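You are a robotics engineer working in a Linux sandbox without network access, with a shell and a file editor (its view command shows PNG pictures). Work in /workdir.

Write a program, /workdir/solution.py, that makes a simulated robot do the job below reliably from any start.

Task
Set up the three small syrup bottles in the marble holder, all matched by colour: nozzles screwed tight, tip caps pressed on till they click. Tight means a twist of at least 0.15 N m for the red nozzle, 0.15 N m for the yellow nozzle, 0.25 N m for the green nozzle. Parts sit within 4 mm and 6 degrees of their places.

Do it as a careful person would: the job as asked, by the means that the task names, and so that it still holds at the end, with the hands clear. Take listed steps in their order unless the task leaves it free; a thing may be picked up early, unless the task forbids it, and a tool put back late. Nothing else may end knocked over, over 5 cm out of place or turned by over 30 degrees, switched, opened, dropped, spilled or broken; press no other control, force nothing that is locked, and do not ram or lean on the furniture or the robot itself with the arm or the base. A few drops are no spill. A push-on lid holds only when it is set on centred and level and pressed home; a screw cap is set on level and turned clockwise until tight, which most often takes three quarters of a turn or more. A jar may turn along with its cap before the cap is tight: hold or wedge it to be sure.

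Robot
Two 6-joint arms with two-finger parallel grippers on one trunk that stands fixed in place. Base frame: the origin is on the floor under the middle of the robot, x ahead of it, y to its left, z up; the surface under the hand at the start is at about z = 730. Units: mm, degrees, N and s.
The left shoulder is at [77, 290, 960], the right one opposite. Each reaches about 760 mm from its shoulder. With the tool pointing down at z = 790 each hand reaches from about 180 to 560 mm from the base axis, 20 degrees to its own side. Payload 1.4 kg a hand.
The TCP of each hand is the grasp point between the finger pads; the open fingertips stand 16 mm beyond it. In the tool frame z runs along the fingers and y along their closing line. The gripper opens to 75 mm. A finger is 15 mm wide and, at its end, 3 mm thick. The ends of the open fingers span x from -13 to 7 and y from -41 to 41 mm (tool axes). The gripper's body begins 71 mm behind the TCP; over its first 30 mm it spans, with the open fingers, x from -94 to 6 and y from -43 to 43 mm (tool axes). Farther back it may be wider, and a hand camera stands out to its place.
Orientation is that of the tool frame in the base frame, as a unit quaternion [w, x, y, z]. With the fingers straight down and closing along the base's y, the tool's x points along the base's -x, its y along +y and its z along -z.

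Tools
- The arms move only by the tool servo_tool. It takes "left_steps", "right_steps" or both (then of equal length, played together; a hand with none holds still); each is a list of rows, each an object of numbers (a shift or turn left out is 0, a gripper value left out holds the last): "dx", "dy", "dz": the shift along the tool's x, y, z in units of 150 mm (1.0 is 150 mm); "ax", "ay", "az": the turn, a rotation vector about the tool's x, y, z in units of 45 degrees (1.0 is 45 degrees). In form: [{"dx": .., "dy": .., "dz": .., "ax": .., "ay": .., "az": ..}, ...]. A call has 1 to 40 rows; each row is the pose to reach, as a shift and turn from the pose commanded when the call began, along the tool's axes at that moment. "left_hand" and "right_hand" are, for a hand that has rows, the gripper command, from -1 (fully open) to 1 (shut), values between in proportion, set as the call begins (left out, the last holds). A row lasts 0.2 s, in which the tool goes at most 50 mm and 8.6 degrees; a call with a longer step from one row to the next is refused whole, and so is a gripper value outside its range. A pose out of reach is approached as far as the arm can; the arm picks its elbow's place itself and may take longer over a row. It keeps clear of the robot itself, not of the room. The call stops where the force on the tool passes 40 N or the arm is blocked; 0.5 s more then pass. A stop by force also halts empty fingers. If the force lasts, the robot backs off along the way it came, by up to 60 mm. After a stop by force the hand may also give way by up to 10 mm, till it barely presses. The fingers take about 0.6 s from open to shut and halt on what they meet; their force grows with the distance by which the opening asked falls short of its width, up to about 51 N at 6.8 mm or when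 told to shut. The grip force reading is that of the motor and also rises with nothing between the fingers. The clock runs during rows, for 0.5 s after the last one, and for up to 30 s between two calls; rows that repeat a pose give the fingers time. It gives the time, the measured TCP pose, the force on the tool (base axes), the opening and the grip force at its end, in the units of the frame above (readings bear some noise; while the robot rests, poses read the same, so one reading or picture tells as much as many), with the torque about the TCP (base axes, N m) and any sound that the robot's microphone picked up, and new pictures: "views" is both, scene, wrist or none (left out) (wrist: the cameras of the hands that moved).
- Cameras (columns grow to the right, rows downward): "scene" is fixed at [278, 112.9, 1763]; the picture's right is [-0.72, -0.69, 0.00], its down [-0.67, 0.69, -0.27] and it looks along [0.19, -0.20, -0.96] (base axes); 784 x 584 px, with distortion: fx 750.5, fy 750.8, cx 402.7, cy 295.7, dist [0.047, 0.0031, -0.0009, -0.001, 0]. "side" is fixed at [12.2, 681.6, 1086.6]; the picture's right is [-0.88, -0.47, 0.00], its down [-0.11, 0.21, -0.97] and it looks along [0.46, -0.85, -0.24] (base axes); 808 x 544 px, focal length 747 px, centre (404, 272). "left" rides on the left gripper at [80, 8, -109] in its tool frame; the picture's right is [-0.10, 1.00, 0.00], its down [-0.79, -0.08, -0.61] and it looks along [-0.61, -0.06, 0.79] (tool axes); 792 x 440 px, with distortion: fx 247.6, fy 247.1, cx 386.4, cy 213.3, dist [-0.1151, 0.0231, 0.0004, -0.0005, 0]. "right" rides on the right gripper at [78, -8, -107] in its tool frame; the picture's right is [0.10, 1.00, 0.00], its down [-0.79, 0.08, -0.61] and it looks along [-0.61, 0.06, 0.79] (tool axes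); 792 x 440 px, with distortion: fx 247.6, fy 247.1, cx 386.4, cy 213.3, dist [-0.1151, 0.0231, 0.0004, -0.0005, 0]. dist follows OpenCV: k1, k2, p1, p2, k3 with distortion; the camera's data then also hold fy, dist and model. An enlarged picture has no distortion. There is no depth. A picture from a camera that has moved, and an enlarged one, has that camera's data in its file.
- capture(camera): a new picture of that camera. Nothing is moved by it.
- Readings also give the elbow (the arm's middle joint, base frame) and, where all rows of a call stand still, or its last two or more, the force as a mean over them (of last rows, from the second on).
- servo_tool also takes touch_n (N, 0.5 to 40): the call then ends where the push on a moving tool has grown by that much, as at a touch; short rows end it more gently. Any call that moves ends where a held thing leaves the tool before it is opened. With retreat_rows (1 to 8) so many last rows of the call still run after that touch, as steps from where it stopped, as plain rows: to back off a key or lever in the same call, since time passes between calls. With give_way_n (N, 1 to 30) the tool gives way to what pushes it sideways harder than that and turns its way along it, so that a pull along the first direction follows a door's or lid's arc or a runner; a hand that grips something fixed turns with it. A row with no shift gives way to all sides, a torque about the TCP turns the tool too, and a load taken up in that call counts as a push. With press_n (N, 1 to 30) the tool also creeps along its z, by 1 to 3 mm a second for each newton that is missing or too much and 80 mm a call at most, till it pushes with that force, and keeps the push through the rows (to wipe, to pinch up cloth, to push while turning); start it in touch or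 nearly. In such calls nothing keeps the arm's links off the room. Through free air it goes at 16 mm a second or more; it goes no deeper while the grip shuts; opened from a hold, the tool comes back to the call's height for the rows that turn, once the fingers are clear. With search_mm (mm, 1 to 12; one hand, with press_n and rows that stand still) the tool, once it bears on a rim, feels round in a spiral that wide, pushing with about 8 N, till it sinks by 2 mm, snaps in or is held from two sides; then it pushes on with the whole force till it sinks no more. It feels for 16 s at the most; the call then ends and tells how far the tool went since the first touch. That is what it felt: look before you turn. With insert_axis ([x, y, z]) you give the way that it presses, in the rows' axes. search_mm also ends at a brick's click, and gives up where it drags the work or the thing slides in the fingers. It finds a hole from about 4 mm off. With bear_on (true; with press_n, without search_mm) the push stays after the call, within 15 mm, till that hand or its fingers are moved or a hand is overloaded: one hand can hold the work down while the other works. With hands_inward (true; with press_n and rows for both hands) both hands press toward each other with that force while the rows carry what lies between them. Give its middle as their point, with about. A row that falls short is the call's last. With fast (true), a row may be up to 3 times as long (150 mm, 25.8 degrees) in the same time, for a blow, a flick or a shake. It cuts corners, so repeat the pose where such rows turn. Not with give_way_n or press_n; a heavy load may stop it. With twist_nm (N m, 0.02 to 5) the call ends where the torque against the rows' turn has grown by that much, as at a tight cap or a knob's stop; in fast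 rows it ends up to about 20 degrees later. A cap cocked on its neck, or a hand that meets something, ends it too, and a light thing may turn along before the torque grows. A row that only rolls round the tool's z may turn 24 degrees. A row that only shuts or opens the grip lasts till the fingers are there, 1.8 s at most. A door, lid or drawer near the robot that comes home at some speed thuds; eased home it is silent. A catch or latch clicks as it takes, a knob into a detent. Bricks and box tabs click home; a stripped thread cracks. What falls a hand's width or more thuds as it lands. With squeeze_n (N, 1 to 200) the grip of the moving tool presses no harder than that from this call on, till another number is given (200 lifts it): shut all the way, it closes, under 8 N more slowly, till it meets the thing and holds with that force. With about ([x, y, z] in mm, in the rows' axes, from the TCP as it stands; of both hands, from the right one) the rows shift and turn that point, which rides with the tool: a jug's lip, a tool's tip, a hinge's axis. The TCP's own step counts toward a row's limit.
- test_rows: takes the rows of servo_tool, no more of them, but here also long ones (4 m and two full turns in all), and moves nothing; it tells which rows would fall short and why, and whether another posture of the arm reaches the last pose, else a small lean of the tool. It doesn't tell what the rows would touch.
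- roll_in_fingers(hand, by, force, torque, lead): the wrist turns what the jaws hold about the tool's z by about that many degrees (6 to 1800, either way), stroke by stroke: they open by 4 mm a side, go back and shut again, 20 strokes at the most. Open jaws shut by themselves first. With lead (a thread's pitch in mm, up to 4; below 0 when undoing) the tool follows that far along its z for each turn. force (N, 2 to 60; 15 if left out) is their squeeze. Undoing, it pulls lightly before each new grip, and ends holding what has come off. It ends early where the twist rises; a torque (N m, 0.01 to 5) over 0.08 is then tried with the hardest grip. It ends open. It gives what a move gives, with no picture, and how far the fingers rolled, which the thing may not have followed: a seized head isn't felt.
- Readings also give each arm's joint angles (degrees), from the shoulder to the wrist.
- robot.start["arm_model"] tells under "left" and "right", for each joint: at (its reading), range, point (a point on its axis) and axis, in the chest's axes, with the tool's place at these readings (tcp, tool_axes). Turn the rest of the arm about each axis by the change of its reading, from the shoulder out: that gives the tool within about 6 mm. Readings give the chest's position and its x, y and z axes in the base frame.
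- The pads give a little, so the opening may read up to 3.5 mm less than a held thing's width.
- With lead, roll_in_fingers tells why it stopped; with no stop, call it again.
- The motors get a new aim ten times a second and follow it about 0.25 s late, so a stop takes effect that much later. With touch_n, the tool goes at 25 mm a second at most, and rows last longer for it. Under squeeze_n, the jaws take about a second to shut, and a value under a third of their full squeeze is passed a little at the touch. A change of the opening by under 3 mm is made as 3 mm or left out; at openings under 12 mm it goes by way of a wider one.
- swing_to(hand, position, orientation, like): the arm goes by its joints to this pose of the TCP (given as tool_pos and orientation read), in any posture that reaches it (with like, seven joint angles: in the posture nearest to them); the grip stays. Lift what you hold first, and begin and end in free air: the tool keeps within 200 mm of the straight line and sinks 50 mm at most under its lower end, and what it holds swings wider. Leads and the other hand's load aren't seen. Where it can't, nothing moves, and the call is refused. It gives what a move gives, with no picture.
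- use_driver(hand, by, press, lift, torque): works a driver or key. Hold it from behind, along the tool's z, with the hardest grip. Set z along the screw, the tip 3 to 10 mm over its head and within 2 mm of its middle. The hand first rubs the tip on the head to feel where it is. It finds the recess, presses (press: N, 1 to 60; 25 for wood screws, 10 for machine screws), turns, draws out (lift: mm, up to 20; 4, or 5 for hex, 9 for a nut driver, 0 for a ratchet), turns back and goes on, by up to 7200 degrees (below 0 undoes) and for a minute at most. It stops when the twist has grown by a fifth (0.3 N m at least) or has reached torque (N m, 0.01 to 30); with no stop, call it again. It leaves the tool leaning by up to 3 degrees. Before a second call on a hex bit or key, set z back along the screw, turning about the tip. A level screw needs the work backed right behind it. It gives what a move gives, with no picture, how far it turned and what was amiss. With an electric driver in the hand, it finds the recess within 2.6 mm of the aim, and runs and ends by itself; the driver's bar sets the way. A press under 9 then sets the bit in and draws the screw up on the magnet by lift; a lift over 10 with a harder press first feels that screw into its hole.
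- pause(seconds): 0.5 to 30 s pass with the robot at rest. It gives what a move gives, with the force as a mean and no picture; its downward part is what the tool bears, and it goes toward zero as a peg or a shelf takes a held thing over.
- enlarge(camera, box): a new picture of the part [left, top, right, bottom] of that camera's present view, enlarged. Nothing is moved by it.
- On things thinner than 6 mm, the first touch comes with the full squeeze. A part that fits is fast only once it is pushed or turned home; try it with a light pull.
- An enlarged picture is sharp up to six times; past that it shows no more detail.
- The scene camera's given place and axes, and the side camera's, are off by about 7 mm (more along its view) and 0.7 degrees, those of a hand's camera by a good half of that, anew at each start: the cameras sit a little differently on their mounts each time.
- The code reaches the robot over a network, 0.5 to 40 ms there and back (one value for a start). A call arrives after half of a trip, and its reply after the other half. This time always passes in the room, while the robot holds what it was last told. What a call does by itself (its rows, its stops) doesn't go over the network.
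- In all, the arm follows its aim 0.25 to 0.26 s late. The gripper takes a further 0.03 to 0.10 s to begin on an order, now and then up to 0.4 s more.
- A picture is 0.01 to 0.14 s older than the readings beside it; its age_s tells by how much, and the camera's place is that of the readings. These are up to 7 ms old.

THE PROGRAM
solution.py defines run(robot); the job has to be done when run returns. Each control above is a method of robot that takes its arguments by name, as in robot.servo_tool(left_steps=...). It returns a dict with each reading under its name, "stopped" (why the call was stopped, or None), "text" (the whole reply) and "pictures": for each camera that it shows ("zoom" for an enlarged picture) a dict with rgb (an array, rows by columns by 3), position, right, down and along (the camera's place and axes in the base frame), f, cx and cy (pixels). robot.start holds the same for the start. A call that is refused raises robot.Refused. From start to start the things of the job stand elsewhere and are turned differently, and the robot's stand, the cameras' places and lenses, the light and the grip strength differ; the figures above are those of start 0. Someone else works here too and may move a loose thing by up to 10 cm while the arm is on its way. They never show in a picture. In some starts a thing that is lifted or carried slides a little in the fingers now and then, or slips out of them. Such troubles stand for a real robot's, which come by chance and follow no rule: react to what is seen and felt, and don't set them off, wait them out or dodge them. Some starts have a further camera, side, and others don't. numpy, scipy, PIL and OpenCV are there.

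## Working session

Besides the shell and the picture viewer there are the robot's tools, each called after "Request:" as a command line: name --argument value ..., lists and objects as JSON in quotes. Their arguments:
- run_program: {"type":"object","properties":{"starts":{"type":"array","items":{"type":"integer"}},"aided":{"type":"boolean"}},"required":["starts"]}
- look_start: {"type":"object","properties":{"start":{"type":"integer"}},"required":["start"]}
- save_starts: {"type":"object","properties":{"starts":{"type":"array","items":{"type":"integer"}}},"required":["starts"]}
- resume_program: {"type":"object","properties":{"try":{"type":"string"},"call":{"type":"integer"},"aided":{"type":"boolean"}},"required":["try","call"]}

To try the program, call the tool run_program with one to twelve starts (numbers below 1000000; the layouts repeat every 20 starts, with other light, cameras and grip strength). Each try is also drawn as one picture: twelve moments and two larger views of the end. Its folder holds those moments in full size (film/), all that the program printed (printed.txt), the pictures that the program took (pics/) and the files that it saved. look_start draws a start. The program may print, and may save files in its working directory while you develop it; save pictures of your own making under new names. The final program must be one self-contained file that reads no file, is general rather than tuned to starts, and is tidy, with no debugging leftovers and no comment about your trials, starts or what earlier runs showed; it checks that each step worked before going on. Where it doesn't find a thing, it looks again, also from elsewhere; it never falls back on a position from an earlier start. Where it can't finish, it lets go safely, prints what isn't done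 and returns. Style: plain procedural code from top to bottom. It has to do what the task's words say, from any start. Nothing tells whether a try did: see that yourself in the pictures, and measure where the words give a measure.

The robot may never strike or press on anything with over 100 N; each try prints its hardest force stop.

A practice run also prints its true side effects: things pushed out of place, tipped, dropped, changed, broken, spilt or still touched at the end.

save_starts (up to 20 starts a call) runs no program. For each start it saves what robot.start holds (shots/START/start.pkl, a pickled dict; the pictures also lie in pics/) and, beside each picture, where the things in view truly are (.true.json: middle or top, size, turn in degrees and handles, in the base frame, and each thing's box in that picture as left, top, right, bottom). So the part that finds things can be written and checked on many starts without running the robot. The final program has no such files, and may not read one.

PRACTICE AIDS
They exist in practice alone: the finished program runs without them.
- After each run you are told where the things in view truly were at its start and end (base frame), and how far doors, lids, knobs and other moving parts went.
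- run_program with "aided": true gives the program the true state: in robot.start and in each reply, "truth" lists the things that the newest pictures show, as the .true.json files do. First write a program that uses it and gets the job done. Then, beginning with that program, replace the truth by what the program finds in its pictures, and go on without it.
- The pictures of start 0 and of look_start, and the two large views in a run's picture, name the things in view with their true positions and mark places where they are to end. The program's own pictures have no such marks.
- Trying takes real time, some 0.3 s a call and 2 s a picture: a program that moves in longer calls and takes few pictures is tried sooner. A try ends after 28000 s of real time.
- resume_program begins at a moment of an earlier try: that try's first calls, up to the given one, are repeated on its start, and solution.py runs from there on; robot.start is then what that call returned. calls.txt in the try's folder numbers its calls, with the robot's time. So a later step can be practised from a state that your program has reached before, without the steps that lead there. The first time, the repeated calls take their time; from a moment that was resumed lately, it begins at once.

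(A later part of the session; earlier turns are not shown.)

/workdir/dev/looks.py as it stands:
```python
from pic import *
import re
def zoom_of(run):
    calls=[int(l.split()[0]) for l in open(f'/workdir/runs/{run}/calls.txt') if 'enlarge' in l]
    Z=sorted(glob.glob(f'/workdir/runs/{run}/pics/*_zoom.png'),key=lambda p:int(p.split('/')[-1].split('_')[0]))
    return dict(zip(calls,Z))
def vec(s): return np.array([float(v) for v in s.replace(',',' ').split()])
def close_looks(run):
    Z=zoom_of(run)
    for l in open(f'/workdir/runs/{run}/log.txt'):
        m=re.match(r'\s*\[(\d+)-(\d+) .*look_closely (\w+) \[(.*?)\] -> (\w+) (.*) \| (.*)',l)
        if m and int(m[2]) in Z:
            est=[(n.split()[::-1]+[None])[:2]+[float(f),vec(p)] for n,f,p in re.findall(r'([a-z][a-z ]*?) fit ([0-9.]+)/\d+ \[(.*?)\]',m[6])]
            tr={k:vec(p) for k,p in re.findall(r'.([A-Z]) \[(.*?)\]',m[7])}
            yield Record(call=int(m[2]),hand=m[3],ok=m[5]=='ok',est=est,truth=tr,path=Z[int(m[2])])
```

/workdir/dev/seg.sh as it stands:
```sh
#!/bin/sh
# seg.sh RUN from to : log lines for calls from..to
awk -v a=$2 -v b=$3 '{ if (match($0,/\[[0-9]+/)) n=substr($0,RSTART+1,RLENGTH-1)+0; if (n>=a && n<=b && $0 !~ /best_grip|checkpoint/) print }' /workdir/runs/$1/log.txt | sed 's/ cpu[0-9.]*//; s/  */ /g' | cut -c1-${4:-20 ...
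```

```bash
cd /workdir; for k in 3 12 13 15; do echo "=== $k"; grep -E "^\[|Setback|Done|Not done|ABORT|stopped|!\[.*(reach|thud|crack|leant)|pinch_higher" runs/034_start$k/log.txt | cut -c1-170; done; cat dev/m3.txt | cut -c1-220
```

```text
=== 3
[0-32 t69 cpu18.1] find_everything -> None 
[32-96 t180 cpu9.3] set_nozzle_on red nozzle red bottle red cap -> None 
   [180] servo_tool {'twist_nm': 0.15} stopped: stopped in row 6 (left hand): the torque grew by the amount asked; the commanded pose is now the measured one
[96-195 t303 cpu2.0] tighten red nozzle red bottle red cap -> None 
[195-240 t359 cpu5.8] press_cap_on red nozzle red bottle red cap -> None 
[240-274 t418 cpu12.6] seat_bottle red nozzle red bottle red cap -> None 
[274-328 t508 cpu7.6] set_nozzle_on yellow nozzle yellow bottle yellow cap -> None 
   [412] servo_tool {'twist_nm': 0.15} stopped: stopped in row 4 (left hand): the torque grew by the amount asked; the commanded pose is now the measured one
[328-432 t646 cpu2.4] tighten yellow nozzle yellow bottle yellow cap -> None 
[432-496 t732 cpu7.5] press_cap_on yellow nozzle yellow bottle yellow cap -> None 
[496-535 t792 cpu9.7] seat_bottle yellow nozzle yellow bottle yellow cap -> None 
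[535-588 t876 cpu7.6] set_nozzle_on green nozzle green bottle green cap -> None 
   [701] servo_tool {'twist_nm': 0.15} stopped: stopped in row 3 (right hand): the torque grew by the amount asked; the commanded pose is now the measured one
[588-719 t1055 cpu2.9] tighten green nozzle green bottle green cap -> None 
[719-799 t1182 cpu7.3] press_cap_on green nozzle green bottle green cap -> None 
[799-836 t1241 cpu10.7] seat_bottle green nozzle green bottle green cap -> None 
[836-839 t1248 cpu0.2] travel left [285.  444.7 963.8] -> None 
[839-841 t1249 cpu0.0] travel right [ 284.6 -465.   969.7] -> None 
Done: all three bottles are set up in the holder.
=== 12
[0-33 t71 cpu18.4] find_everything -> None 
[33-111 t219 cpu21.3] set_nozzle_on green nozzle green bottle green cap -> None 
   [204] servo_tool {'twist_nm': 0.15} stopped: stopped in row 5 (right hand): the torque grew by the amount asked; the commanded pose is now the measured one
   ![224] the right forearm leant on something, up to 7 N
[111-227 t387 cpu3.0] tighten green nozzle green bottle green cap -> None 
[227-269 t449 cpu3.8] press_cap_on green nozzle green bottle green cap -> None 
[269-302 t506 cpu11.2] seat_bottle green nozzle green bottle green cap -> None 
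[302-361 t617 cpu18.6] set_nozzle_on yellow nozzle yellow bottle yellow cap -> None 
   [451] servo_tool {'twist_nm': 0.15} stopped: stopped in row 3 (left hand): the torque grew by the amount asked; the commanded pose is now the measured one
[361-470 t759 cpu2.3] tighten yellow nozzle yellow bottle yellow cap -> None 
[470-513 t818 cpu2.0] press_cap_on yellow nozzle yellow bottle yellow cap -> None 
[513-547 t874 cpu7.7] seat_bottle yellow nozzle yellow bottle yellow cap -> None 
[547-618 t984 cpu13.5] set_nozzle_on red nozzle red bottle red cap -> None 
   [711] servo_tool {'twist_nm': 0.15} stopped: stopped in row 4 (right hand): the torque grew by the amount asked; the commanded pose is now the measured one
[618-727 t1134 cpu2.5] tighten red nozzle red bottle red cap -> None 
[727-768 t1189 cpu3.6] press_cap_on red nozzle red bottle red cap -> None 
[768-807 t1241 cpu4.0] seat_bottle red nozzle red bottle red cap -> None 
[807-810 t1247 cpu0.2] travel left [286.7 460.1 967.6] -> None 
[810-812 t1249 cpu0.0] travel right [ 288.5 -456.1  967.7] -> None 
Done: all three bottles are set up in the holder.
=== 13
[0-34 t76 cpu20.6] find_everything -> None 
[34-114 t209 cpu8.5] set_nozzle_on green nozzle green bottle green cap -> None 
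   [216] servo_tool {'twist_nm': 0.15} stopped: stopped in row 5 (left hand): the torque grew by the amount asked; the commanded pose is now the measured one
[114-235 t383 cpu3.1] tighten green nozzle green bottle green cap -> None 
[235-306 t491 cpu6.2] press_cap_on green nozzle green bottle green cap -> None 
[306-344 t542 cpu10.6] seat_bottle green nozzle green bottle green cap -> None 
[344-404 t638 cpu5.8] set_nozzle_on yellow nozzle yellow bottle yellow cap -> None 
   [489] servo_tool {'twist_nm': 0.15} stopped: stopped in row 4 (right hand): the torque grew by the amount asked; the commanded pose is now the measured one
[404-509 t789 cpu2.9] tighten yellow nozzle yellow bottle yellow cap -> None 
[509-556 t847 cpu2.8] press_cap_on yellow nozzle yellow bottle yellow cap -> None 
[556-630 t934 cpu12.8] seat_bottle yellow nozzle yellow bottle yellow cap -> None 
[630-689 t1020 cpu5.3] set_nozzle_on red nozzle red bottle red cap -> None 
   [773] servo_tool {'twist_nm': 0.15} stopped: stopped in row 7 (right hand): the torque grew by the amount asked; the commanded pose is now the measured one
[689-790 t1169 cpu2.6] tighten red nozzle red bottle red cap -> None 
[790-837 t1231 cpu2.8] press_cap_on red nozzle red bottle red cap -> None 
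[837-876 t1290 cpu12.5] seat_bottle red nozzle red bottle red cap -> None 
[876-879 t1297 cpu0.2] travel left [290.7 449.7 963.5] -> None 
[879-881 t1298 cpu0.0] travel right [ 283.8 -464.6  965.1] -> None 
Done: all three bottles are set up in the holder.
=== 15
[0-32 t74 cpu20.8] find_everything -> None 
[32-85 t186 cpu12.4] set_nozzle_on green nozzle green bottle green cap -> None 
   [166] servo_tool {'twist_nm': 0.15} stopped: stopped in row 4 (left hand): the torque grew by the amount asked; the commanded pose is now the measured one
[85-185 t312 cpu2.2] tighten green nozzle green bottle green cap -> None 
[185-246 t403 cpu4.1] press_cap_on green nozzle green bottle green cap -> None 
[246-327 t492 cpu14.2] seat_bottle green nozzle green bottle green cap -> RAISED 
Setback: the green bottle doesn't go into its well
[327-340 t514 cpu0.7] back_out -> None 
[340-375 t584 cpu1.6] look_again -> None 
[375-446 t670 cpu12.7] seat_bottle green nozzle green bottle green cap -> RAISED 
Setback: the green bottle doesn't go into its well
[446-460 t692 cpu0.7] back_out -> None 
[460-494 t762 cpu1.9] look_again -> None 
[494-550 t844 cpu9.0] set_nozzle_on yellow nozzle yellow bottle yellow cap -> None 
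   [685] servo_tool {'twist_nm': 0.15} stopped: stopped in row 3 (left hand): the torque grew by the amount asked; the commanded pose is now the measured one
[550-701 t1046 cpu3.2] tighten yellow nozzle yellow bottle yellow cap -> None 
[701-753 t1114 cpu5.4] press_cap_on yellow nozzle yellow bottle yellow cap -> None 
[753-790 t1170 cpu6.4] seat_bottle yellow nozzle yellow bottle yellow cap -> None 
[790-884 t1298 cpu12.6] set_nozzle_on red nozzle red bottle red cap -> None 
   [980] servo_tool {'twist_nm': 0.15} stopped: stopped in row 7 (right hand): the torque grew by the amount asked; the commanded pose is now the measured one
   [994] servo_tool {'twist_nm': 0.15} stopped: stopped in row 2 (right hand): the torque grew by the amount asked; the commanded pose is now the measured one
[884-1006 t1462 cpu2.9] tighten red nozzle red bottle red cap -> None 
[1006-1072 t1557 cpu4.9] press_cap_on red nozzle red bottle red cap -> None 
[1072-1110 t1611 cpu8.0] seat_bottle red nozzle red bottle red cap -> None 
[1110-1143 t1663 cpu11.9] seat_bottle green nozzle green bottle green cap -> None 
[1143-1145 t1668 cpu0.1] travel left [279.1 449.4 962.7] -> None 
[1145-1147 t1670 cpu0.0] travel right [ 284.2 -455.3  965.5] -> None 
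Done: all three bottles are set up in the holder.
== ../runs/026_start0/c1.pkl holder [517.  57.] 32
   green B:l t-0 c8 h11 MOVE bottle->(300,60) N:r t0 c12 h134 hold r arc5 c44 C:r t0 c8 h9 MOVE cap->(400,-160) C:r t-5 c15 lee13 N:l t25 c11 h50 | cpu 25 robot 226 {('tighten', 'yellow nozzle'): 5}
   yellow B:l t-0 c6 h10 MOVE bottle->(300,40) N:r t0 c11 h134 hold r arc5 c32 C:r t35 c14 lee19 N:l t20 c9 h50 | cpu 20 robot 180 
   red B:l t-0 c6 h11 MOVE bottle->(320,-100) N:r t-0 c14 h134 hold r arc5 c20 C:r t0 c7 h9 MOVE cap->(300,20) C:l t-5 c15 lee14 N:r t20 c9 h50 | cpu 36 robot 234 
== ../runs/026_start1/c1.pkl holder [548. -48.] -87
   green B:l t-0 c8 h10 MOVE bottle->(380,0) N:r t-0 c13 h134 hold l arc6 c16 C:r t5 c11 h156 lee20 N:r t-15 c10 h49 | cpu 18 robot 201 
   yellow B:l t-0 c5 h12 MOVE bottle->(380,0) N:r t-0 c10 h135 hold l arc6 c16 C:r t35 c11 lee18 N:r t25 c11 h49 | cpu 14 robot 208 
   red B:l t-0 c6 h11 MOVE bottle->(380,0) N:r t-0 c12 h135 hold l arc6 c16 C:r t35 c12 lee18 N:l t25 c12 h49 | cpu 16 robot 208 
== ../runs/026_start4/c1.pkl holder [629.  51.] 71
   green B:l t25 c12 h24 MOVE bottle->(340,-180) N:r t-0 c13 h133 hold l arc5 c22 C:r t40 c17 h9 MOVE cap->(340,-60) C:l t35 c13 lee19 N:l t40 c18 h49 | cpu 34 robot 260 
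   yellow B:l t-0 c8 h10 MOVE bottle->(380,20) N:l t0 c15 h133 hold l arc6 c18 C:r t50 c44 h9 MOVE cap->(420,-240) C:r t35 c11 lee19 N:l t40 c14 h49 | cpu 35 robot 220 
   red B:l t-0 c6 h10 MOVE bottle->(420,60) N:r t5 c9 h10 MOVE nozzle->(340,-20) N:l t0 c13 h134 hold r arc6 c18 C:r t-0 c16 lee14 N:l t45 c15 h49 | cpu 29 robot 234 
== ../runs/026_start8/c1.pkl holder [467. -39.] 179
   red B:l t-0 c5 h10 MOVE bottle->(300,100) N:r t0 c4 h10 MOVE nozzle->(280,0) N:l t-0 c12 h134 hold l arc5 c20 C:r t-5 c15 lee17 N:l t35 c12 h49 | cpu 23 robot 229 
   yellow B:l t0 c9 h10 MOVE bottle->(300,100) N:l t0 c15 h134 hold l arc5 c20 C:r t35 c13 lee19 N:l t20 c9 h49 | cpu 15 robot 209 
   green N:r t0 c7 h10 MOVE nozzle->(280,0) N:l t0 c12 h134 hold r arc6 c16 C:r t40 c17 h8 MOVE cap->(420,-200) C:r t0 c15 lee17 N:l t-0 c8 h49 | cpu 18 robot 241 
== ../runs/029_start11/c1.pkl holder [473.  -2.] -61
   green B:l t0 c7 h32 MOVE bottle->(400,-40) N:r t-0 c12 h133 hold l arc6 c33 C:r t-5 c17 lee11 N:r t-10 c9 h49 | cpu 16 robot 204 {('tighten', 'red nozzle'): 2}
   yellow B:l t20 c12 h47 MOVE bottle->(400,-120) N:r t-20 c11 h10 MOVE nozzle->(260,20) N:r t0 c12 h133 hold l arc6 c19 C:r t-10 c15 lee11 N:r t15 c9 h49 | cpu 23 robot 227 
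   red B:l t0 c5 h10 MOVE bottle->(300,100) N:l t0 c13 h134 hold l arc5 c23 C:r t35 c11 lee18 N:l t5 c7 h49 | cpu 15 robot 199 
== ../runs/029_start9/c1.pkl holder [676. -11.] -92
   red B:l t0 c7 h11 MOVE bottle->(420,100) N:r t-0 c9 h10 MOVE nozzle->(480,0) N:l t0 c28 h134 hold r arc6 c23 C:r t-0 c25 lee14 N:l t50 c18 h50 | cpu 23 robot 251 {('press_cap_on', 'yellow nozzle'): 6}
   yellow B:l t5 c7 h10 MOVE bottle->(460,80) N:l t0 c15 h134 hold r arc5 c23 C:r t35 c14 lee18 N:r t50 c19 h50 | cpu 19 robot 184 
   green B:l t25 c14 h11 MOVE bottle->(400,20) N:r t-0 c15 h134 hold l arc6 c14 C:r t30 c15 h9 MOVE cap->(400,-140) C:r t-5 c16 lee16 N:r t45 c15 h50 | cpu 23 robot 224 
== ../runs/031_start2/c1.pkl holder [558.   1.] 95
   red B:l t0 c7 h10 MOVE bottle->(380,0) N:r t-0 c12 h134 hold l arc6 c14 C:r t-5 c21 lee12 N:r t25 c11 h50 | cpu 12 robot 198 
   yellow B:l t0 c8 h10 MOVE bottle->(380,0) N:r t-0 c11 h134 hold l arc6 c14 C:r t20 c13 h9 MOVE cap->(400,-120) C:r t35 c12 lee19 N:r t30 c13 h50 | cpu 19 robot 238 
   green B:l t20 c12 h10 MOVE bottle->(380,0) N:r t-0 c12 h134 hold l arc6 c14 C:r t10 c11 h9 MOVE cap->(420,-220) C:r t-5 c16 lee13 N:l t25 c11 h50 | cpu 18 robot 238 
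== ../runs/031_start5/c1.pkl holder [638.   1.] -105
   red B:l t0 c7 h11 MOVE bottle->(380,0) N:r t0 c13 h135 hold l arc6 c15 C:r t-5 c16 lee14 N:l t45 c15 h50 | cpu 20 robot 212 
   yellow B:l t0 c6 h12 MOVE bottle->(380,0) N:r t0 c14 h135 hold l arc6 c15 C:r t25 c14 h9 MOVE cap->(400,-140) C:r t25 c15 lee11 N:r t50 c16 h50 | cpu 24 robot 229 
   green B:l t15 c11 h11 MOVE bottle->(380,0) N:r t0 c13 h135 hold l arc6 c15 C:r t45 c18 h9 MOVE cap->(420,-220) C:r t-5 c16 lee14 N:r t35 c14 h50 | cpu 21 robot 236 
== ../runs/031_start7/c1.pkl holder [538.  41.] -173
   red B:l t0 c6 h11 MOVE bottle->(340,-60) N:r t0 c13 h135 hold r arc5 c21 C:r t35 c11 lee19 N:r t45 c14 h50 | cpu 28 robot 183 
   yellow B:l t0 c7 h11 MOVE bottle->(340,-60) N:r t0 c14 h134 hold r arc5 c21 C:r t35 c16 h9 MOVE cap->(420,-200) C:r t-10 c26 lee8 N:l t25 c12 h50 | cpu 23 robot 231 
   green B:l t0 c8 h10 MOVE bottle->(340,-60) N:r t0 c13 h134 hold r arc5 c21 C:r t45 c18 h9 MOVE cap->(420,-200) C:r t-10 c19 lee11 N:r t20 c9 h50 | cpu 20 robot 219 
== w17.pkl holder [497. 107.] 158
   red B:l t-0 c4 h11 MOVE bottle->(400,0) N:r t-5 c8 h24 MOVE nozzle->(300,20) N:l t-0 c12 h134 hold r arc6 c16 C:r t-5 c14 lee16 N:l t25 c12 h50 | cpu 20 robot 241 
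   yellow B:l t-0 c8 h45 MOVE bottle->(380,20) N:l t-0 c14 h133 hold r arc5 c21 C:r t45 c19 h9 MOVE cap->(420,-200) C:r t35 c12 lee20 N:l t10 c9 h50 | cpu 20 robot 229 
   green B:l t-0 c8 h42 MOVE bottle->(380,0) N:r t30 c15 h10 MOVE nozzle->(400,-140) N:r t0 c13 h134 hold r arc6 c16 C:l t20 c14 h54 MOVE cap->(400,-140) C:l t35 c15 lee18 N:l t-0 c8 h50 | cpu 18 robot 263 
== w18.pkl holder [617. 182.] 91
   red B:l t0 c6 h11 MOVE bottle->(300,-20) N:r t0 c14 h135 hold r arc5 c28 C:r t35 c12 lee19 N:l t35 c15 h50 | cpu 35 robot 186 
   yellow B:l t0 c5 h10 MOVE bottle->(320,100) N:l t0 c13 h134 N:l t0 c6 h10 MOVE nozzle->(380,0) hold r arc6 c17 C:l t40 c18 lee22 N:l t30 c12 h50 | cpu 22 robot 217 
   green B:l t-0 c8 h10 MOVE bottle->(380,0) N:r t0 c14 h134 hold r arc6 c17 C:r t40 c18 h52 MOVE cap->(400,140) C:l t-5 c16 lee14 N:l t30 c12 h50 | cpu 22 robot 242 
```

```bash
cd /workdir; sh dev/seg.sh 034_start12 195 232 220; echo; sh dev/seg.sh 034_start15 246 446 260 | grep -v best_grip; echo; sh dev/seg.sh 034_start15 1110 1143 260 | grep -v best_grip;  sh dev/seg.sh 034_start13 556 630 260 | grep -v best_grip
```

```text
 [197-200 t352] look_closely right ['green nozzle'] -> ok green nozzle fit 0.80/50 [381.1 25.6 840.3] | gN [371, 27, 858] y93 t1
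 [204] servo_tool {'twist_nm': 0.15} stopped: stopped in row 5 (right hand): the torque grew by the amount asked; the commanded pose is now the measured one
 *[204] stroke q7 -47 green nozzle [381.4 24.9 840.8] tilt 0.4 F [ 0.6 1.7 -0.2] Mz -0.15 gap 37.4 gB [372, 26, 790] y63 t1 gN [371, 27, 857] y75 t1
 *[205] step 0.16 q7 -46 green nozzle [381.6 24. 840.2] tilt 0.2 F [-1.2 -1.5 0. ] Mz 0.19 gap 37.4 gB [372, 26, 790] y63 t1 gN [371, 27, 857] y75 t1
 *[206] step 0.21 q7 -45 green nozzle [381.6 23.8 840.3] tilt 0.2 F [-1.4 -0.8 -0.7] Mz 0.23 gap 37.4 gB [372, 26, 790] y63 t1 gN [371, 27, 857] y73 t1
 *[207] step 0.21 q7 -43 green nozzle [381.5 23.8 840.2] tilt 0.3 F [-1.2 -1.4 0.3] Mz 0.26 gap 37.4 gB [371, 26, 790] y63 t1 gN [371, 27, 857] y71 t1
 *[208] step 0.21 q7 -41 green nozzle [381. 23.6 840.1] tilt 0.5 F [-4.2 -4.9 0. ] Mz 0.22 gap 37.4 gB [371, 25, 790] y62 t1 gN [371, 27, 857] y69 t1
 *[209] step 0.31 q7 -38 green nozzle [381. 23.6 840.3] tilt 0.2 F [-0.6 -2.3 0.9] Mz 0.35 gap 37.4 gB [371, 25, 790] y61 t1 gN [371, 26, 857] y67 t1
 *[210] step 0.22 q7 -36 green nozzle [380.6 23.1 840.3] tilt 0.5 F [-2.4 -1.6 -0.8] Mz 0.26 gap 37.4 gB [370, 25, 790] y59 t1 gN [371, 26, 857] y64 t1
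 *[211] step 0.21 q7 -34 green nozzle [379.7 22.7 840.4] tilt 0.6 F [-0.8 -2.6 0.1] Mz 0.26 gap 37.4 gB [369, 24, 790] y57 t1 gN [370, 26, 858] y61 t1
 *[212] step 0.32 q7 -32 green nozzle [379.6 23.8 840.8] tilt 0.6 F [2.6 2.4 0.6] Mz 0.37 gap 37.4 gB [370, 24, 790] y56 t1 gN [370, 26, 858] y59 t1
 *[213] step 0.35 q7 -30 green nozzle [379.8 22.8 840.4] tilt 0.6 F [-0.8 -1.2 0.2] Mz 0.40 gap 37.4 gB [370, 24, 790] y56 t1 gN [370, 26, 857] y58 t1
 *[214] step 0.35 q7 -28 green nozzle [380.1 23. 840.5] tilt 0.7 F [1.1 1.5 2.4] Mz 0.40 gap 37.4 gB [370, 24, 790] y56 t1 gN [370, 26, 857] y55 t1
 *[215] step 0.37 q7 -26 green nozzle [379.9 22.7 840.2] tilt 0.6 F [ 0.2 -0.2 0.9] Mz 0.42 gap 37.4 gB [370, 24, 790] y55 t1 gN [370, 25, 857] y53 t1
 *[216] step 0.24 q7 -24 green nozzle [380.7 23.1 841. ] tilt 0.6 F [4.8 6.4 2.9] Mz 0.28 gap 37.4 gB [370, 24, 790] y54 t1 gN [371, 26, 857] y51 t1
 *[217] step 0.43 q7 -22 green nozzle [380.3 22.7 840.5] tilt 0.7 F [-1. 0.2 1. ] Mz 0.49 gap 37.4 gB [370, 24, 790] y54 t1 gN [371, 25, 857] y48 t1
 *[218] step 0.52 q7 -20 green nozzle [380.2 22.6 840.4] tilt 0.6 F [-1.7 -1.7 -0.5] Mz 0.58 gap 37.4 gB [370, 24, 790] y54 t1 gN [370, 25, 857] y47 t1
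 ![224] the right forearm leant on something, up to 7 N
 [221-224 t384] travel right [ 288.5 -456.1 967.7] -> None 
 [227-230 t400] travel left [286.7 460.1 967.6] -> None 
 [231-236 t415] travel right [555.3 -88.4 801.3] -> None 
 [227-243 t423] take green cap [380.2 22.6 873.6] True -> True 
[227-269 t449] press_cap_on green nozzle green bottle green cap -> None 

 [247-249 t422] travel right [283.2 -79.3 883.7] -> None 
 [250-251 t422] look_closely right ['green nozzle'] -> ok green nozzle fit 0.93/55 [303.5 -41. 835.9] | gN [307, -40, 857] y86 t0
 [246-257 t428] take green nozzle [612.6 52.7 845.7] True -> True 
 [257-262 t436] travel right [609.3 49.4 905.2] -> None 
 [264-265 t437] look_closely right ['green nozzle', 'green bottle', 'holder'] -> ok green nozzle fit 0.79/35 [615.3 56. 892. ] green bottle fit 0.79/72 [612.8 54.4 784.4] holder fit 0.63/32 [547. 80.2 730.2] | gN [614, 49, 910] y71 t1 gB [613, 49, 843] y-169 t
 [265-275 t446] line_up green nozzle -107.6 [616.8 55.7 768.1] -> None err [0.9 1. 2.6]
 *[275] over well q7 -9 green bottle [615.9 54.6 765.5] tilt 0.1 F [ 4.1 2.6 -0.5] Mz -0.01 gap 37.5 gB [614, 51, 824] y-169 t1 gN [614, 50, 891] y71 t1
 *[276] in well q7 -9 green bottle [617.2 56.6 763.9] tilt 0.7 F [-1.2 -1. 1.8] Mz -0.01 gap 37.5 gB [615, 51, 824] y-169 t0 gN [615, 50, 891] y71 t1
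 [278-280 t451] look_closely right ['green nozzle', 'green bottle', 'holder'] -> ok green nozzle fit 0.83/33 [615. 53. 880.4] green bottle fit 0.83/72 [615.3 52.9 772.8] holder fit 0.54/42 [545.9 78.4 730.3] | gN [614, 49, 898] y71 t0 gB [614, 50, 831] y-169 t
 [280-290 t459] line_up green nozzle -107.6 [615.6 53.7 768.2] -> None err [ 0.4 -1.4 -0.2]
 *[290] over well q7 -9 green bottle [615.2 55.1 768.4] tilt 0.9 F [ 6.9 3.5 -0.7] Mz -0.01 gap 37.5 gB [615, 50, 827] y-169 t1 gN [614, 49, 893] y71 t1
 *[291] in well q7 -9 green bottle [616. 53.6 762.1] tilt 0.9 F [-1.1 -1. 1.2] Mz -0.01 gap 37.5 gB [614, 49, 822] y-169 t1 gN [614, 49, 889] y71 t1
 [293-295 t464] look_closely right ['green nozzle', 'green bottle', 'holder'] -> ok green nozzle fit 0.85/33 [615.5 53. 878.5] green bottle fit 0.83/72 [616.4 53. 770.9] holder fit 0.52/40 [546.1 78. 730.4] | gN [615, 49, 896] y71 t1 gB [615, 50, 829] y-169 t1
 [295-306 t473] line_up green nozzle -107.6 [615.8 53.3 768.4] -> None err [-0.8 -0.9 -1.6]
 *[306] over well q7 -9 green bottle [616.7 54.2 770. ] tilt 0.6 F [-1.4 -1. -1.7] Mz -0.01 gap 37.5 gB [615, 51, 829] y-169 t1 gN [615, 50, 896] y71 t1
 *[307] in well q7 -9 green bottle [618.7 55.5 765.9] tilt 1.3 F [-0.1 0. 3.8] Mz 0.04 gap 37.5 gB [616, 51, 825] y-169 t1 gN [616, 51, 892] y71 t1
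 [309-312 t479] look_closely right ['green nozzle', 'green bottle', 'holder'] -> ok green nozzle fit 0.85/33 [614.9 53.8 885.6] green bottle fit 0.85/72 [615.8 54.5 778. ] holder fit 0.60/32 [546.7 78. 730.4] | gN [615, 50, 903] y71 t1 gB [615, 51, 836] y-169 
 [312-324 t489] line_up green nozzle -107.6 [616.4 53.3 768.4] -> None err [-0.1 0.4 0.3]
 *[324] over well q7 -10 green bottle [616.5 52.8 768. ] tilt 0.8 F [ 1.4 0.6 -1.8] Mz 0.02 gap 37.5 gB [615, 50, 826] y-168 t1 gN [615, 49, 893] y72 t1
 *[325] in well q7 -10 green bottle [618.1 54.4 765. ] tilt 1.5 F [ 0.6 -0.5 1.5] Mz -0.02 gap 37.5 gB [616, 50, 824] y-168 t1 gN [616, 49, 891] y72 t1
[246-327 t492] seat_bottle green nozzle green bottle green cap -> RAISED 
Setback: the green bottle doesn't go into its well
 [329-331 t501] travel right [298.7 -47.5 863. ] -> None 
 [336-338 t507] travel left [279.1 449.4 962.7] -> None 
 [338-340 t514] travel right [ 284.2 -455.3 965.5] -> None 
[327-340 t514] back_out -> None 
[340-375 t584] look_again -> None 
 [376-378 t601] travel right [299.4 -81.3 886.1] -> None 
 [379-380 t601] look_closely right ['green nozzle'] -> ok green nozzle fit 0.89/55 [303.4 -41.3 836.7] | gN [305, -40, 857] y79 t0
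 [375-384 t606] take green nozzle [612.8 52.9 845.9] True -> True 
 [384-388 t618] travel right [608.4 48.5 904.6] -> None 
 [391-392 t620] look_closely right ['green nozzle', 'green bottle', 'holder'] -> ok green nozzle fit 0.82/27 [613.2 58.7 890.6] green bottle fit 0.82/72 [611. 56.8 783. ] holder fit 0.62/29 [548.2 77.9 730.3] | gN [611, 55, 909] y42 t1 gB [610, 54, 842] y162 t
 [392-398 t626] line_up green nozzle -107.6 [617.9 52.9 768.4] -> None err [-0.5 1.1 -0.4]
 *[398] over well q7 -10 green bottle [618.4 51.8 768.7] tilt 0.2 F [2. 1.5 0.5] Mz -0.03 gap 37.8 gB [617, 49, 828] y162 t1 gN [616, 49, 895] y41 t1
 *[399] in well q7 -10 green bottle [625.3 56.2 766. ] tilt 1.5 F [-5.7 -3. -0.3] Mz -0.02 gap 37.8 gB [623, 53, 826] y162 t2 gN [620, 51, 893] y41 t2
 [401-403 t630] look_closely right ['green nozzle', 'green bottle', 'holder'] -> ok green nozzle fit 0.81/27 [622.8 55. 880.6] green bottle fit 0.81/72 [625.2 56. 773. ] holder fit 0.63/40 [548.4 77.6 730.4] | gN [620, 51, 899] y42 t2 gB [622, 52, 832] y162 t2
 [403-415 t641] line_up green nozzle -107.6 [618.1 52.6 768.5] -> None err [-0. 0.2 1.9]
 *[415] over well q7 -10 green bottle [618.1 52.4 766.6] tilt 0.7 F [ 0.7 -0.3 -1.9] Mz 0.03 gap 37.8 gB [616, 48, 826] y162 t2 gN [615, 47, 893] y42 t2
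 *[416] in well q7 -10 green bottle [622.1 55.1 765.5] tilt 1.7 F [4.6 2.3 3.7] Mz -0.03 gap 37.8 gB [618, 50, 825] y162 t1 gN [617, 49, 892] y42 t1
 [418-420 t645] look_closely right ['green nozzle', 'green bottle', 'holder'] -> ok green nozzle fit 0.88/28 [616.8 51.8 880.4] green bottle fit 0.88/72 [617.3 51.9 772.8] holder fit 0.58/39 [547.7 77.9 730.4] | gN [616, 49, 898] y42 t0 gB [616, 49, 831] y162 
 [420-432 t655] line_up green nozzle -107.6 [617.4 53. 768.4] -> None err [-1.2 -0.7 -2.7]
 *[432] over well q7 -10 green bottle [618.6 53.8 771.1] tilt 0.9 F [-0.7 0.2 0. ] Mz 0.01 gap 37.8 gB [618, 49, 830] y162 t1 gN [617, 49, 897] y41 t1
 *[433] in well q7 -9 green bottle [620.4 55.3 765.7] tilt 1.3 F [-2.3 -1.5 2.1] Mz -0.06 gap 37.8 gB [619, 50, 825] y162 t0 gN [618, 50, 892] y42 t1
 [435-438 t661] look_closely right ['green nozzle', 'green bottle', 'holder'] -> ok green nozzle fit 0.86/27 [618.7 54.3 880.5] green bottle fit 0.86/72 [618.9 53.7 772.9] holder fit 0.67/37 [546.6 78.3 730.4] | gN [619, 50, 898] y41 t0 gB [619, 50, 831] y161 
 [438-443 t666] line_up green nozzle -107.6 [616.4 53.6 768.5] -> None err [ -2.3 -1.7 -12.3]
 *[443] over well q7 -9 green bottle [618.6 55.4 780.7] tilt 0.5 F [ 0. 0.6 -1.3] Mz 0.00 gap 37.8 gB [619, 50, 840] y161 t1 gN [618, 50, 907] y41 t1
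 *[444] in well q7 -9 green bottle [620.2 56.9 766.8] tilt 0.7 F [ 0.8 0.4 -0.1] Mz 0.05 gap 37.8 gB [621, 52, 826] y161 t1 gN [620, 51, 893] y41 t1
[375-446 t670] seat_bottle green nozzle green bottle green cap -> RAISED 
Setback: the green bottle doesn't go into its well
[446-460 t692] back_out -> None 

 [1111-1115 t1633] travel left [332.4 -13.5 896.1] -> None 
 [1117-1118 t1634] look_closely left ['green nozzle'] -> ok green nozzle fit 0.91/53 [312.9 -35.9 838.6] | gN [310, -39, 857] y56 t0
 [1110-1123 t1639] take green nozzle [614.6 50.3 846. ] True -> True 
 [1123-1127 t1648] travel left [611.1 52.3 904.8] -> None 
 [1129-1130 t1649] look_closely left ['green nozzle', 'green bottle', 'holder'] -> ok green nozzle fit 0.85/26 [612.3 49.7 887.4] green bottle fit 0.81/37 [612.4 49.7 779.8] holder fit 0.42/5 [553.8 77.1 730.5] | gN [612, 43, 904] y161 t1 gB [611, 44, 837] y-7
 [1130-1135 t1654] line_up green nozzle -107.6 [623.3 51.7 768.4] -> None err [ 3.6 -2.2 3.2]
 *[1135] over well q7 -7 green bottle [619.6 53.8 765.2] tilt 1.2 F [ 4.8 -2.2 -2.8] Mz 0.02 gap 38.1 gB [616, 48, 822] y-78 t2 gN [617, 47, 889] y162 t2
 *[1136] in well q7 -7 green bottle [618.8 53.4 758.2] tilt 0.8 F [ 2.7 -1.1 -0.1] Mz -0.01 gap 38.1 gB [617, 47, 814] y-78 t2 gN [619, 46, 881] y161 t2
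 *[1137] on floor q7 -7 green bottle [618. 53.4 741. ] tilt 0.8 F [ 1.8 -0.6 5.5] Mz 0.02 gap 38.1 gB [616, 47, 799] y-78 t2 gN [618, 46, 866] y161 t2
 [1140-1143 t1663] look_closely left ['green nozzle'] -> ok green nozzle fit 0.70/40 [614.2 54.8 847.7] | gN [614, 48, 865] y161 t0
[1110-1143 t1663] seat_bottle green nozzle green bottle green cap -> None 
[1143-1145 t1668] travel left [279.1 449.4 962.7] -> None 
 [557-560 t868] travel right [349.4 -4. 890. ] -> None 
 [561-562 t868] look_closely right ['yellow nozzle'] -> ok yellow nozzle fit 0.98/55 [384.5 -0.1 836. ] | yN [381, 6, 857] y-162 t0
 [556-568 t874] take yellow nozzle [637.2 -67.8 846.1] True -> True 
 [568-572 t883] travel right [633.2 -67.9 905.6] -> None 
 [574-575 t884] look_closely right ['yellow nozzle', 'yellow bottle', 'holder'] -> ok yellow nozzle fit 0.85/27 [636.9 -65.8 891.7] yellow bottle fit 0.85/72 [636.3 -65.4 784.1] holder fit 0.80/42 [635.4 -68.8 730.5] | yN [631, -59, 911] y-162 t1 yB [630, -59,
 [575-582 t890] line_up yellow nozzle -107.6 [635.4 -68.8 768.5] -> None err [ 0.1 -0.8 0.6]
 *[582] over well q7 19 yellow bottle [635.3 -68.1 767.9] tilt 0.3 F [ 2.7 1.8 -1.3] Mz -0.01 gap 38.0 yB [630, -63, 828] y143 t1 yN [631, -63, 895] y-162 t1
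 *[583] in well q7 19 yellow bottle [636.5 -68. 760.8] tilt 0.3 F [ 0.4 1.4 -0.4] Mz -0.03 gap 38.0 yB [631, -62, 821] y143 t1 yN [632, -62, 888] y-162 t1
 [585-588 t896] look_closely right ['yellow nozzle', 'yellow bottle', 'holder'] -> ok yellow nozzle fit 0.85/28 [637.3 -68.7 883.8] yellow bottle fit 0.85/72 [637. -68.1 776.2] holder fit 0.93/45 [635.1 -68.4 730.6] | yN [631, -62, 903] y-162 t1 yB [630, -62, 
 [588-595 t902] line_up yellow nozzle -107.6 [635.1 -68.4 768.6] -> None err [-2.5 -1.6 -7.4]
 *[595] over well q7 19 yellow bottle [637.6 -66.8 776. ] tilt 0.7 F [ 0.4 0.1 -0.8] Mz -0.03 gap 38.0 yB [631, -62, 837] y144 t1 yN [631, -62, 904] y-162 t1
 *[596] in well q7 19 yellow bottle [639.5 -65.6 764.2] tilt 0.9 F [-2.1 -1.3 2.2] Mz 0.01 gap 38.0 yB [633, -61, 825] y144 t1 yN [633, -62, 892] y-162 t1
 [598-601 t908] look_closely right ['yellow nozzle', 'yellow bottle', 'holder'] -> ok yellow nozzle fit 0.86/27 [636.9 -68.3 889.7] yellow bottle fit 0.86/72 [638.9 -67.5 782.2] holder fit 0.80/39 [634.6 -67.8 730.5] | yN [631, -63, 909] y-162 t1 yB [632, -62,
 [601-608 t914] line_up yellow nozzle -107.6 [634.6 -67.8 768.5] -> None err [2. 1. 1.4]
 *[608] over well q7 19 yellow bottle [632.6 -68.8 767.2] tilt 0.3 F [ 2.5 1.3 -0.8] Mz -0.04 gap 38.0 yB [627, -64, 827] y144 t0 yN [627, -64, 894] y-162 t0
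 *[609] in well q7 19 yellow bottle [635.9 -67. 760.3] tilt 1.1 F [ 0.9 0.3 -0.2] Mz -0.04 gap 38.0 yB [630, -62, 821] y144 t1 yN [629, -63, 888] y-162 t1
 [611-614 t919] look_closely right ['yellow nozzle', 'yellow bottle', 'holder'] -> ok yellow nozzle fit 0.83/28 [633.6 -67.9 880.2] yellow bottle fit 0.83/72 [634.5 -67.8 772.6] holder fit 0.84/47 [633.6 -67.3 730.2] | yN [629, -63, 900] y-162 t0 yB [629, -63,
 [614-623 t927] line_up yellow nozzle -107.6 [633.6 -67.3 768.2] -> None err [ 1.1 -0.6 0.6]
 *[623] over well q7 19 yellow bottle [632.5 -66.6 767.6] tilt 0.2 F [ 0.9 0.5 -1. ] Mz -0.02 gap 38.0 yB [627, -62, 828] y144 t0 yN [627, -63, 895] y-162 t0
 *[624] in well q7 19 yellow bottle [633.9 -66.3 756.1] tilt 0.8 F [ 0.5 0.6 -0.6] Mz -0.03 gap 38.0 yB [628, -61, 817] y144 t0 yN [628, -62, 884] y-162 t0
 *[625] on floor q7 19 yellow bottle [635.7 -66.8 737.3] tilt 1.0 F [0.9 0.7 2.6] Mz 0.02 gap 38.0 yB [629, -61, 798] y144 t0 yN [629, -62, 865] y-162 t1
 [628-630 t934] look_closely right ['yellow nozzle'] -> ok yellow nozzle fit 0.89/55 [631.7 -65.9 845. ] | yN [629, -61, 865] y-162 t0
[556-630 t934] seat_bottle yellow nozzle yellow bottle yellow cap -> None 
 [630-630 t934] best_work_spot red bottle ['red nozzle', 'red cap'] -> [380. 0. 730.] 
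 [630-633 t942] travel right [ 283.8 -464.6 965.1] -> None 
 [630-643 t953] take red bottle [380. 0. 730.6] -> True 
 [630-651 t966] move_over red bottle [380. 0. 730.] -> None 
[630-689 t1020] set_nozzle_on red nozzle red bottle red cap -> None 
END t1298 -H [629, -62, 748] y-88 t0 rN [627, 12, 865] y40 t0 yN [629, -61, 865] y-162 t0 gN [631, -136, 865] y-162 t0 rB [627, 12, 798] y-25 t0 yB [629, -61, 798] y144 t0 gB [631, -136, 798] y137 t0 rC [627, 12, 882] y-74 t0 yC [629, -61, 882] y-68 t0 gC [631
```

```bash
cd /workdir; sed -n '219,227p' runs/034_start12/calls.txt; grep -n "leant" runs/0[23]*/log.txt | cut -c1-160; grep -E "steady|best_work" runs/034_start12/log.txt | head -3 | cut -c1-200; grep -h -E "over well|in well|on floor" runs/03[14]_*/log.txt runs/029*/log.txt runs/026*/log.txt | awk '{print $2,$3,$8,$9,$10,$11}' | paste - - - | head -70
```

```text
219 372.0 s servo_tool
220 372.9 s servo_tool
221 375.0 s servo_tool
222 375.1 s test_rows
223 375.2 s test_rows
224 383.8 s servo_tool
225 384.5 s servo_tool
226 385.4 s servo_tool
227 387.3 s servo_tool
runs/026_start8/log.txt:40:   ![102] the left forearm leant on something, up to 4 N
runs/026_start8/log.txt:147:   ![320] the left forearm leant on something, up to 6 N
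runs/026_start8/log.txt:148:   ![321] the left forearm leant on something, up to 5 N
runs/034_start12/log.txt:80:   ![224] the right forearm leant on something, up to 7 N
 [33-33 t71 cpu11.8] best_work_spot green bottle ['green nozzle', 'green cap'] -> [380.  20. 730.] 
 [111-125 t250 cpu1.3] steady green nozzle green cap -> left cost 13 head -142 arc 6 z 78 
 [302-302 t506 cpu12.3] best_work_spot yellow bottle ['yellow nozzle', 'yellow cap'] -> [ 300. -100.  730.] 
over well [568.9 -73.6 764.3] tilt	in well [568.8 -74.2 749.6] tilt	on floor [569.8 -74.2 740.7] tilt
over well [562.7 0.4 764.2] tilt	in well [561. 0.3 748. ]	on floor [562.8 1. 741. ]
over well [553.5 76.7 768.1] tilt	in well [553.4 76.7 753. ]	on floor [554.5 75.7 738.1] tilt
over well [658.5 71.5 768.3] tilt	in well [659.2 72.2 753.6] tilt	on floor [659.8 71.4 740.1] tilt
over well [643.3 0.5 764.7] tilt	in well [644. 1.2 753. ]	on floor [644.9 -0. 738.1] tilt
over well [617.7 -70.5 767.3] tilt	in well [619.8 -70.1 754.8] tilt	on floor [621.9 -70. 739.2] tilt
over well [593.6 -7.2 764.5] tilt	in well [591. -5.6 749.5] tilt	on floor [591.1 -6.3 739.2] tilt
over well [443.1 19. 767.2] tilt	in well [443.2 18.6 752.1] tilt	on floor [443.4 18.6 739.2] tilt
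over well [612.7 52.3 767.1] tilt	in well [613.8 52.9 752.5] tilt	on floor [615.1 51.7 741.7] tilt
over well [540.4 44.2 764.4] tilt	in well [541.6 44.1 751.8] tilt	on floor [542.1 43.5 741.5] tilt
over well [466.6 32.5 768.3] tilt	in well [467.1 33. 753.4] tilt	on floor [466.5 32.8 739.8] tilt
over well [635.6 156.9 767.5] tilt	in well [634.4 155.8 752.9] tilt	on floor [634.8 155.8 741.2] tilt
over well [559.7 159. 765.3] tilt	in well [560.4 158.1 755.4] tilt	on floor [560.4 157.8 741.2] tilt
over well [484.7 156.7 765.1] tilt	in well [485.4 156.5 753.1] tilt	on floor [486.1 157.4 740.7] tilt
over well [ 639.2 -142.1 766.8]	in well [ 639.9 -142.6 759.8]	on floor [ 645.2 -141.8 737.7]
over well [635.3 -68.1 767.9] tilt	in well [636.5 -68. 760.8] tilt	over well [637.6 -66.8 776. ]
in well [639.5 -65.6 764.2] tilt	over well [632.6 -68.8 767.2] tilt	in well [635.9 -67. 760.3] tilt
over well [632.5 -66.6 767.6] tilt	in well [633.9 -66.3 756.1] tilt	on floor [635.7 -66.8 737.3] tilt
over well [628.1 9.9 767.5] tilt	in well [632.4 8.6 759.8] tilt	on floor [634.1 7.8 738.9] tilt
over well [615.9 54.6 765.5] tilt	in well [617.2 56.6 763.9] tilt	over well [615.2 55.1 768.4] tilt
in well [616. 53.6 762.1] tilt	over well [616.7 54.2 770. ]	in well [618.7 55.5 765.9] tilt
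over well [616.5 52.8 768. ]	in well [618.1 54.4 765. ]	over well [618.4 51.8 768.7] tilt
in well [625.3 56.2 766. ]	over well [618.1 52.4 766.6] tilt	in well [622.1 55.1 765.5] tilt
over well [618.6 53.8 771.1] tilt	in well [620.4 55.3 765.7] tilt	over well [618.6 55.4 780.7] tilt
in well [620.2 56.9 766.8] tilt	over well [543.2 81.5 768.2] tilt	in well [545.6 79.7 755.9] tilt
on floor [545.2 79.8 740.6] tilt	over well [473.5 101.3 764.5] tilt	in well [474.6 101.8 749.2] tilt
on floor [474.8 101.9 740.2] tilt	over well [619.6 53.8 765.2] tilt	in well [618.8 53.4 758.2] tilt
on floor [618. 53.4 741. ]	over well [607.5 -3.7 767. ]	in well [607.1 -4.4 755.3] tilt
on floor [607.6 -4.2 739.4] tilt	over well [606.4 70.4 766.9] tilt	in well [606.1 70.1 749.6] tilt
on floor [606.4 70.3 739.9] tilt	over well [604.3 144.7 766.6] tilt	in well [603.9 144.3 748.9] tilt
on floor [603.9 144. 741. ]	over well [553.5 40.2 763.9] tilt	in well [553.5 39.4 762.5] tilt
over well [557.5 39. 790.2] tilt	in well [553.2 39.6 768.1] tilt	over well [552.6 41.8 767.2] tilt
in well [552.7 43.3 750.4] tilt	on floor [552.9 42.1 740.2] tilt	over well [415.9 105.9 762.3] tilt
in well [415. 105.2 746.4] tilt	on floor [414.7 105. 740.1] tilt	over well [512.5 -65.6 765.3] tilt
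in well [511.9 -65.1 752.5] tilt	on floor [512.5 -66.2 738.5] tilt	over well [436.6 61.5 765.9] tilt
in well [438.2 62.7 751.9] tilt	on floor [438.4 60.9 738.9] tilt	over well [474.4 -2.5 764.2] tilt
in well [474.7 -2.1 751.2] tilt	on floor [474.8 -1.8 740. ]	over well [512.3 35. 767.2] tilt
in well [511.9 34.6 755.4] tilt	on floor [513.4 34.9 737.7] tilt	over well [494.8 182.6 766.7] tilt
in well [495.6 182.9 753.2] tilt	on floor [495.9 181.8 738.4] tilt	over well [675.7 -86.3 765.6] tilt
in well [675.7 -85.7 755.4] tilt	on floor [676.3 -86.1 739. ]	over well [674.5 -11. 768. ]
in well [678.1 -12. 760.3] tilt	over well [682.4 -10.9 781.1] tilt	in well [686.3 -8.9 766.4] tilt
over well [680.8 -13.1 765.8] tilt	in well [679.2 -13.5 749.2] tilt	on floor [680.4 -13.7 739.6] tilt
over well [580.9 97.9 768.6] tilt	in well [581.3 97.8 753. ]	on floor [582.8 97.2 739.5] tilt
over well [ 556.4 -119.8 767.7]	in well [ 557.9 -122.1 753.9]	on floor [ 558. -122.2 735.
over well [547.2 25. 767.3] tilt	in well [547.5 25.5 758.9] tilt	on floor [548.4 26.1 736.9] tilt
over well [551.2 -49.5 765.9] tilt	in well [549.6 -49.5 749.1] tilt	on floor [550.5 -49.7 740. ]
over well [631.7 51.8 766.8] tilt	in well [630.6 50.8 748.6] tilt	on floor [631.8 52.6 739.9] tilt
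over well [606.9 -16.7 767.6] tilt	in well [610.1 -17.7 762.1] tilt	over well [604.4 -14.2 765.1] tilt
in well [606. -17.8 755.2] tilt	on floor [607. -18.2 738.7] tilt	over well [628.7 54.4 768.8] tilt
in well [630.7 54.2 751.1] tilt	on floor [631.5 53.5 740.2] tilt	over well [654.2 121.7 767.9] tilt
in well [655. 121.2 754.9] tilt	on floor [656.4 120.6 738.1] tilt	over well [544.5 -41.5 767.4] tilt
in well [544.2 -40.2 752.1] tilt	on floor [544.3 -40.6 738.4] tilt	over well [470.4 -41.1 766.2] tilt
in well [471.4 -38.5 754. ]	on floor [472.4 -38.6 739. ]	over well [394.9 -41.2 766.5] tilt
in well [394.9 -40.8 751.1] tilt	on floor [395.2 -40.8 738.7] tilt	
```

```bash
cd /workdir/dev; cat t32.py | head -40; cat pic.py; grep -h "'holder'\]" ../runs/034_start15/log.txt | head -2
```

```text
from looks import *
import os
def pics_of(run):
    calls=[(int(l.split()[0]),l.split()[1]) for l in open(f'/workdir/runs/{run}/calls.txt') if 'enlarge' in l or 'capture' in l]
    Z=sorted([p for p in glob.glob(f'/workdir/runs/{run}/pics/*.png') if not p.split('/')[-1].startswith('000_')],key=lambda p:int(p.split('/')[-1].split('_')[0]))
    return {c:(t,p) for (c,t),p in zip(calls,Z)}
if __name__=='__main__':
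  ims=[]
  for run,cs in (('029_start9',(1584,1585,1651,1652)),('029_start10',(327,328)),('029_start11',(309,310))):
    P=pics_of(run)
    for c in cs:
        t,p=P[c]; d=json.load(open(p.replace('.png','.json'))); print(run,c,t,os.path.basename(p),d['position'],d['along'],d.get('age_s'))
        ims.append(cv2.resize(cv2.imread(p),(560,311)))
  cv2.imwrite('v1.png',np.vstack([np.hstack(ims[i:i+2]) for i in range(0,8,2)]))
from x import *
import core, json, cv2, glob
from core import *
def picture(path):
    d=json.load(open(path.replace('.png','.json'))); d=dict(d); d['rgb']=cv2.imread(path)[:,:,::-1].copy(); return d
def state(run,name):
    vars(world).update(pickle.load(open(f'/workdir/runs/{run}/{name}.pkl','rb')))
def fake_now(gaps=(75,75)):
    world.now={}
    for h,g in zip(HANDS,gaps):
        T=links(h,PARK)[0]; v=turn_vector(T[:3,:3]); a=length(v)
        world.now.update({h+'_tool_pos':T[:3,3],h+'_orientation':[np.cos(a/2),*(v/a*np.sin(a/2))],h+'_finger_gap':g})
def overlay(look,things,hand_wood=None):
    im=np.clip(look.rgb*world.wood[look.hand],0,255).astype(np.uint8)[:,:,::-1].copy()
    for t in things:
        T=place_of(t,[look]); P=contour(t,look.view@T)[0]; px,ok=locate(look,apply(T,P))
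        for p in px[ok]: cv2.circle(im,(int(round(p[0]*8)),int(round(p[1]*8))),8,(255,255,0),-1,cv2.LINE_AA,3)
    return im
def setpose(h,T):
    v=turn_vector(T[:3,:3]); a=length(v); world.now.update({h+'_tool_pos':T[:3,3],h+'_orientation':[np.cos(a/2),*(v/a*np.sin(a/2))]})
def saved_look(h,path):
    p=picture(path); setpose(h,given_pose(p)@inverse(world.mount[h])); return make_look(h,p)
 [264-265 t437 cpu0.1] look_closely right ['green nozzle', 'green bottle', 'holder'] -> ok green nozzle fit 0.79/35 [615.3  56.  892. ] green bottle fit 0.79/72 [612.8  54.4 784.4] holder fit 0.63/32 [547.   80.2 730.2] | gN [614, 49, 910] y71 t1 gB [613, 49, 843] y-169 t1 -H [545, 74, 748] y-20 t0
 [278-280 t451 cpu0.2] look_closely right ['green nozzle', 'green bottle', 'holder'] -> ok green nozzle fit 0.83/33 [615.   53.  880.4] green bottle fit 0.83/72 [615.3  52.9 772.8] holder fit 0.54/42 [545.9  78.4 730.3] | gN [614, 49, 898] y71 t0 gB [614, 50, 831] y-169 t0 -H [545, 74, 748] y-20 t0
```

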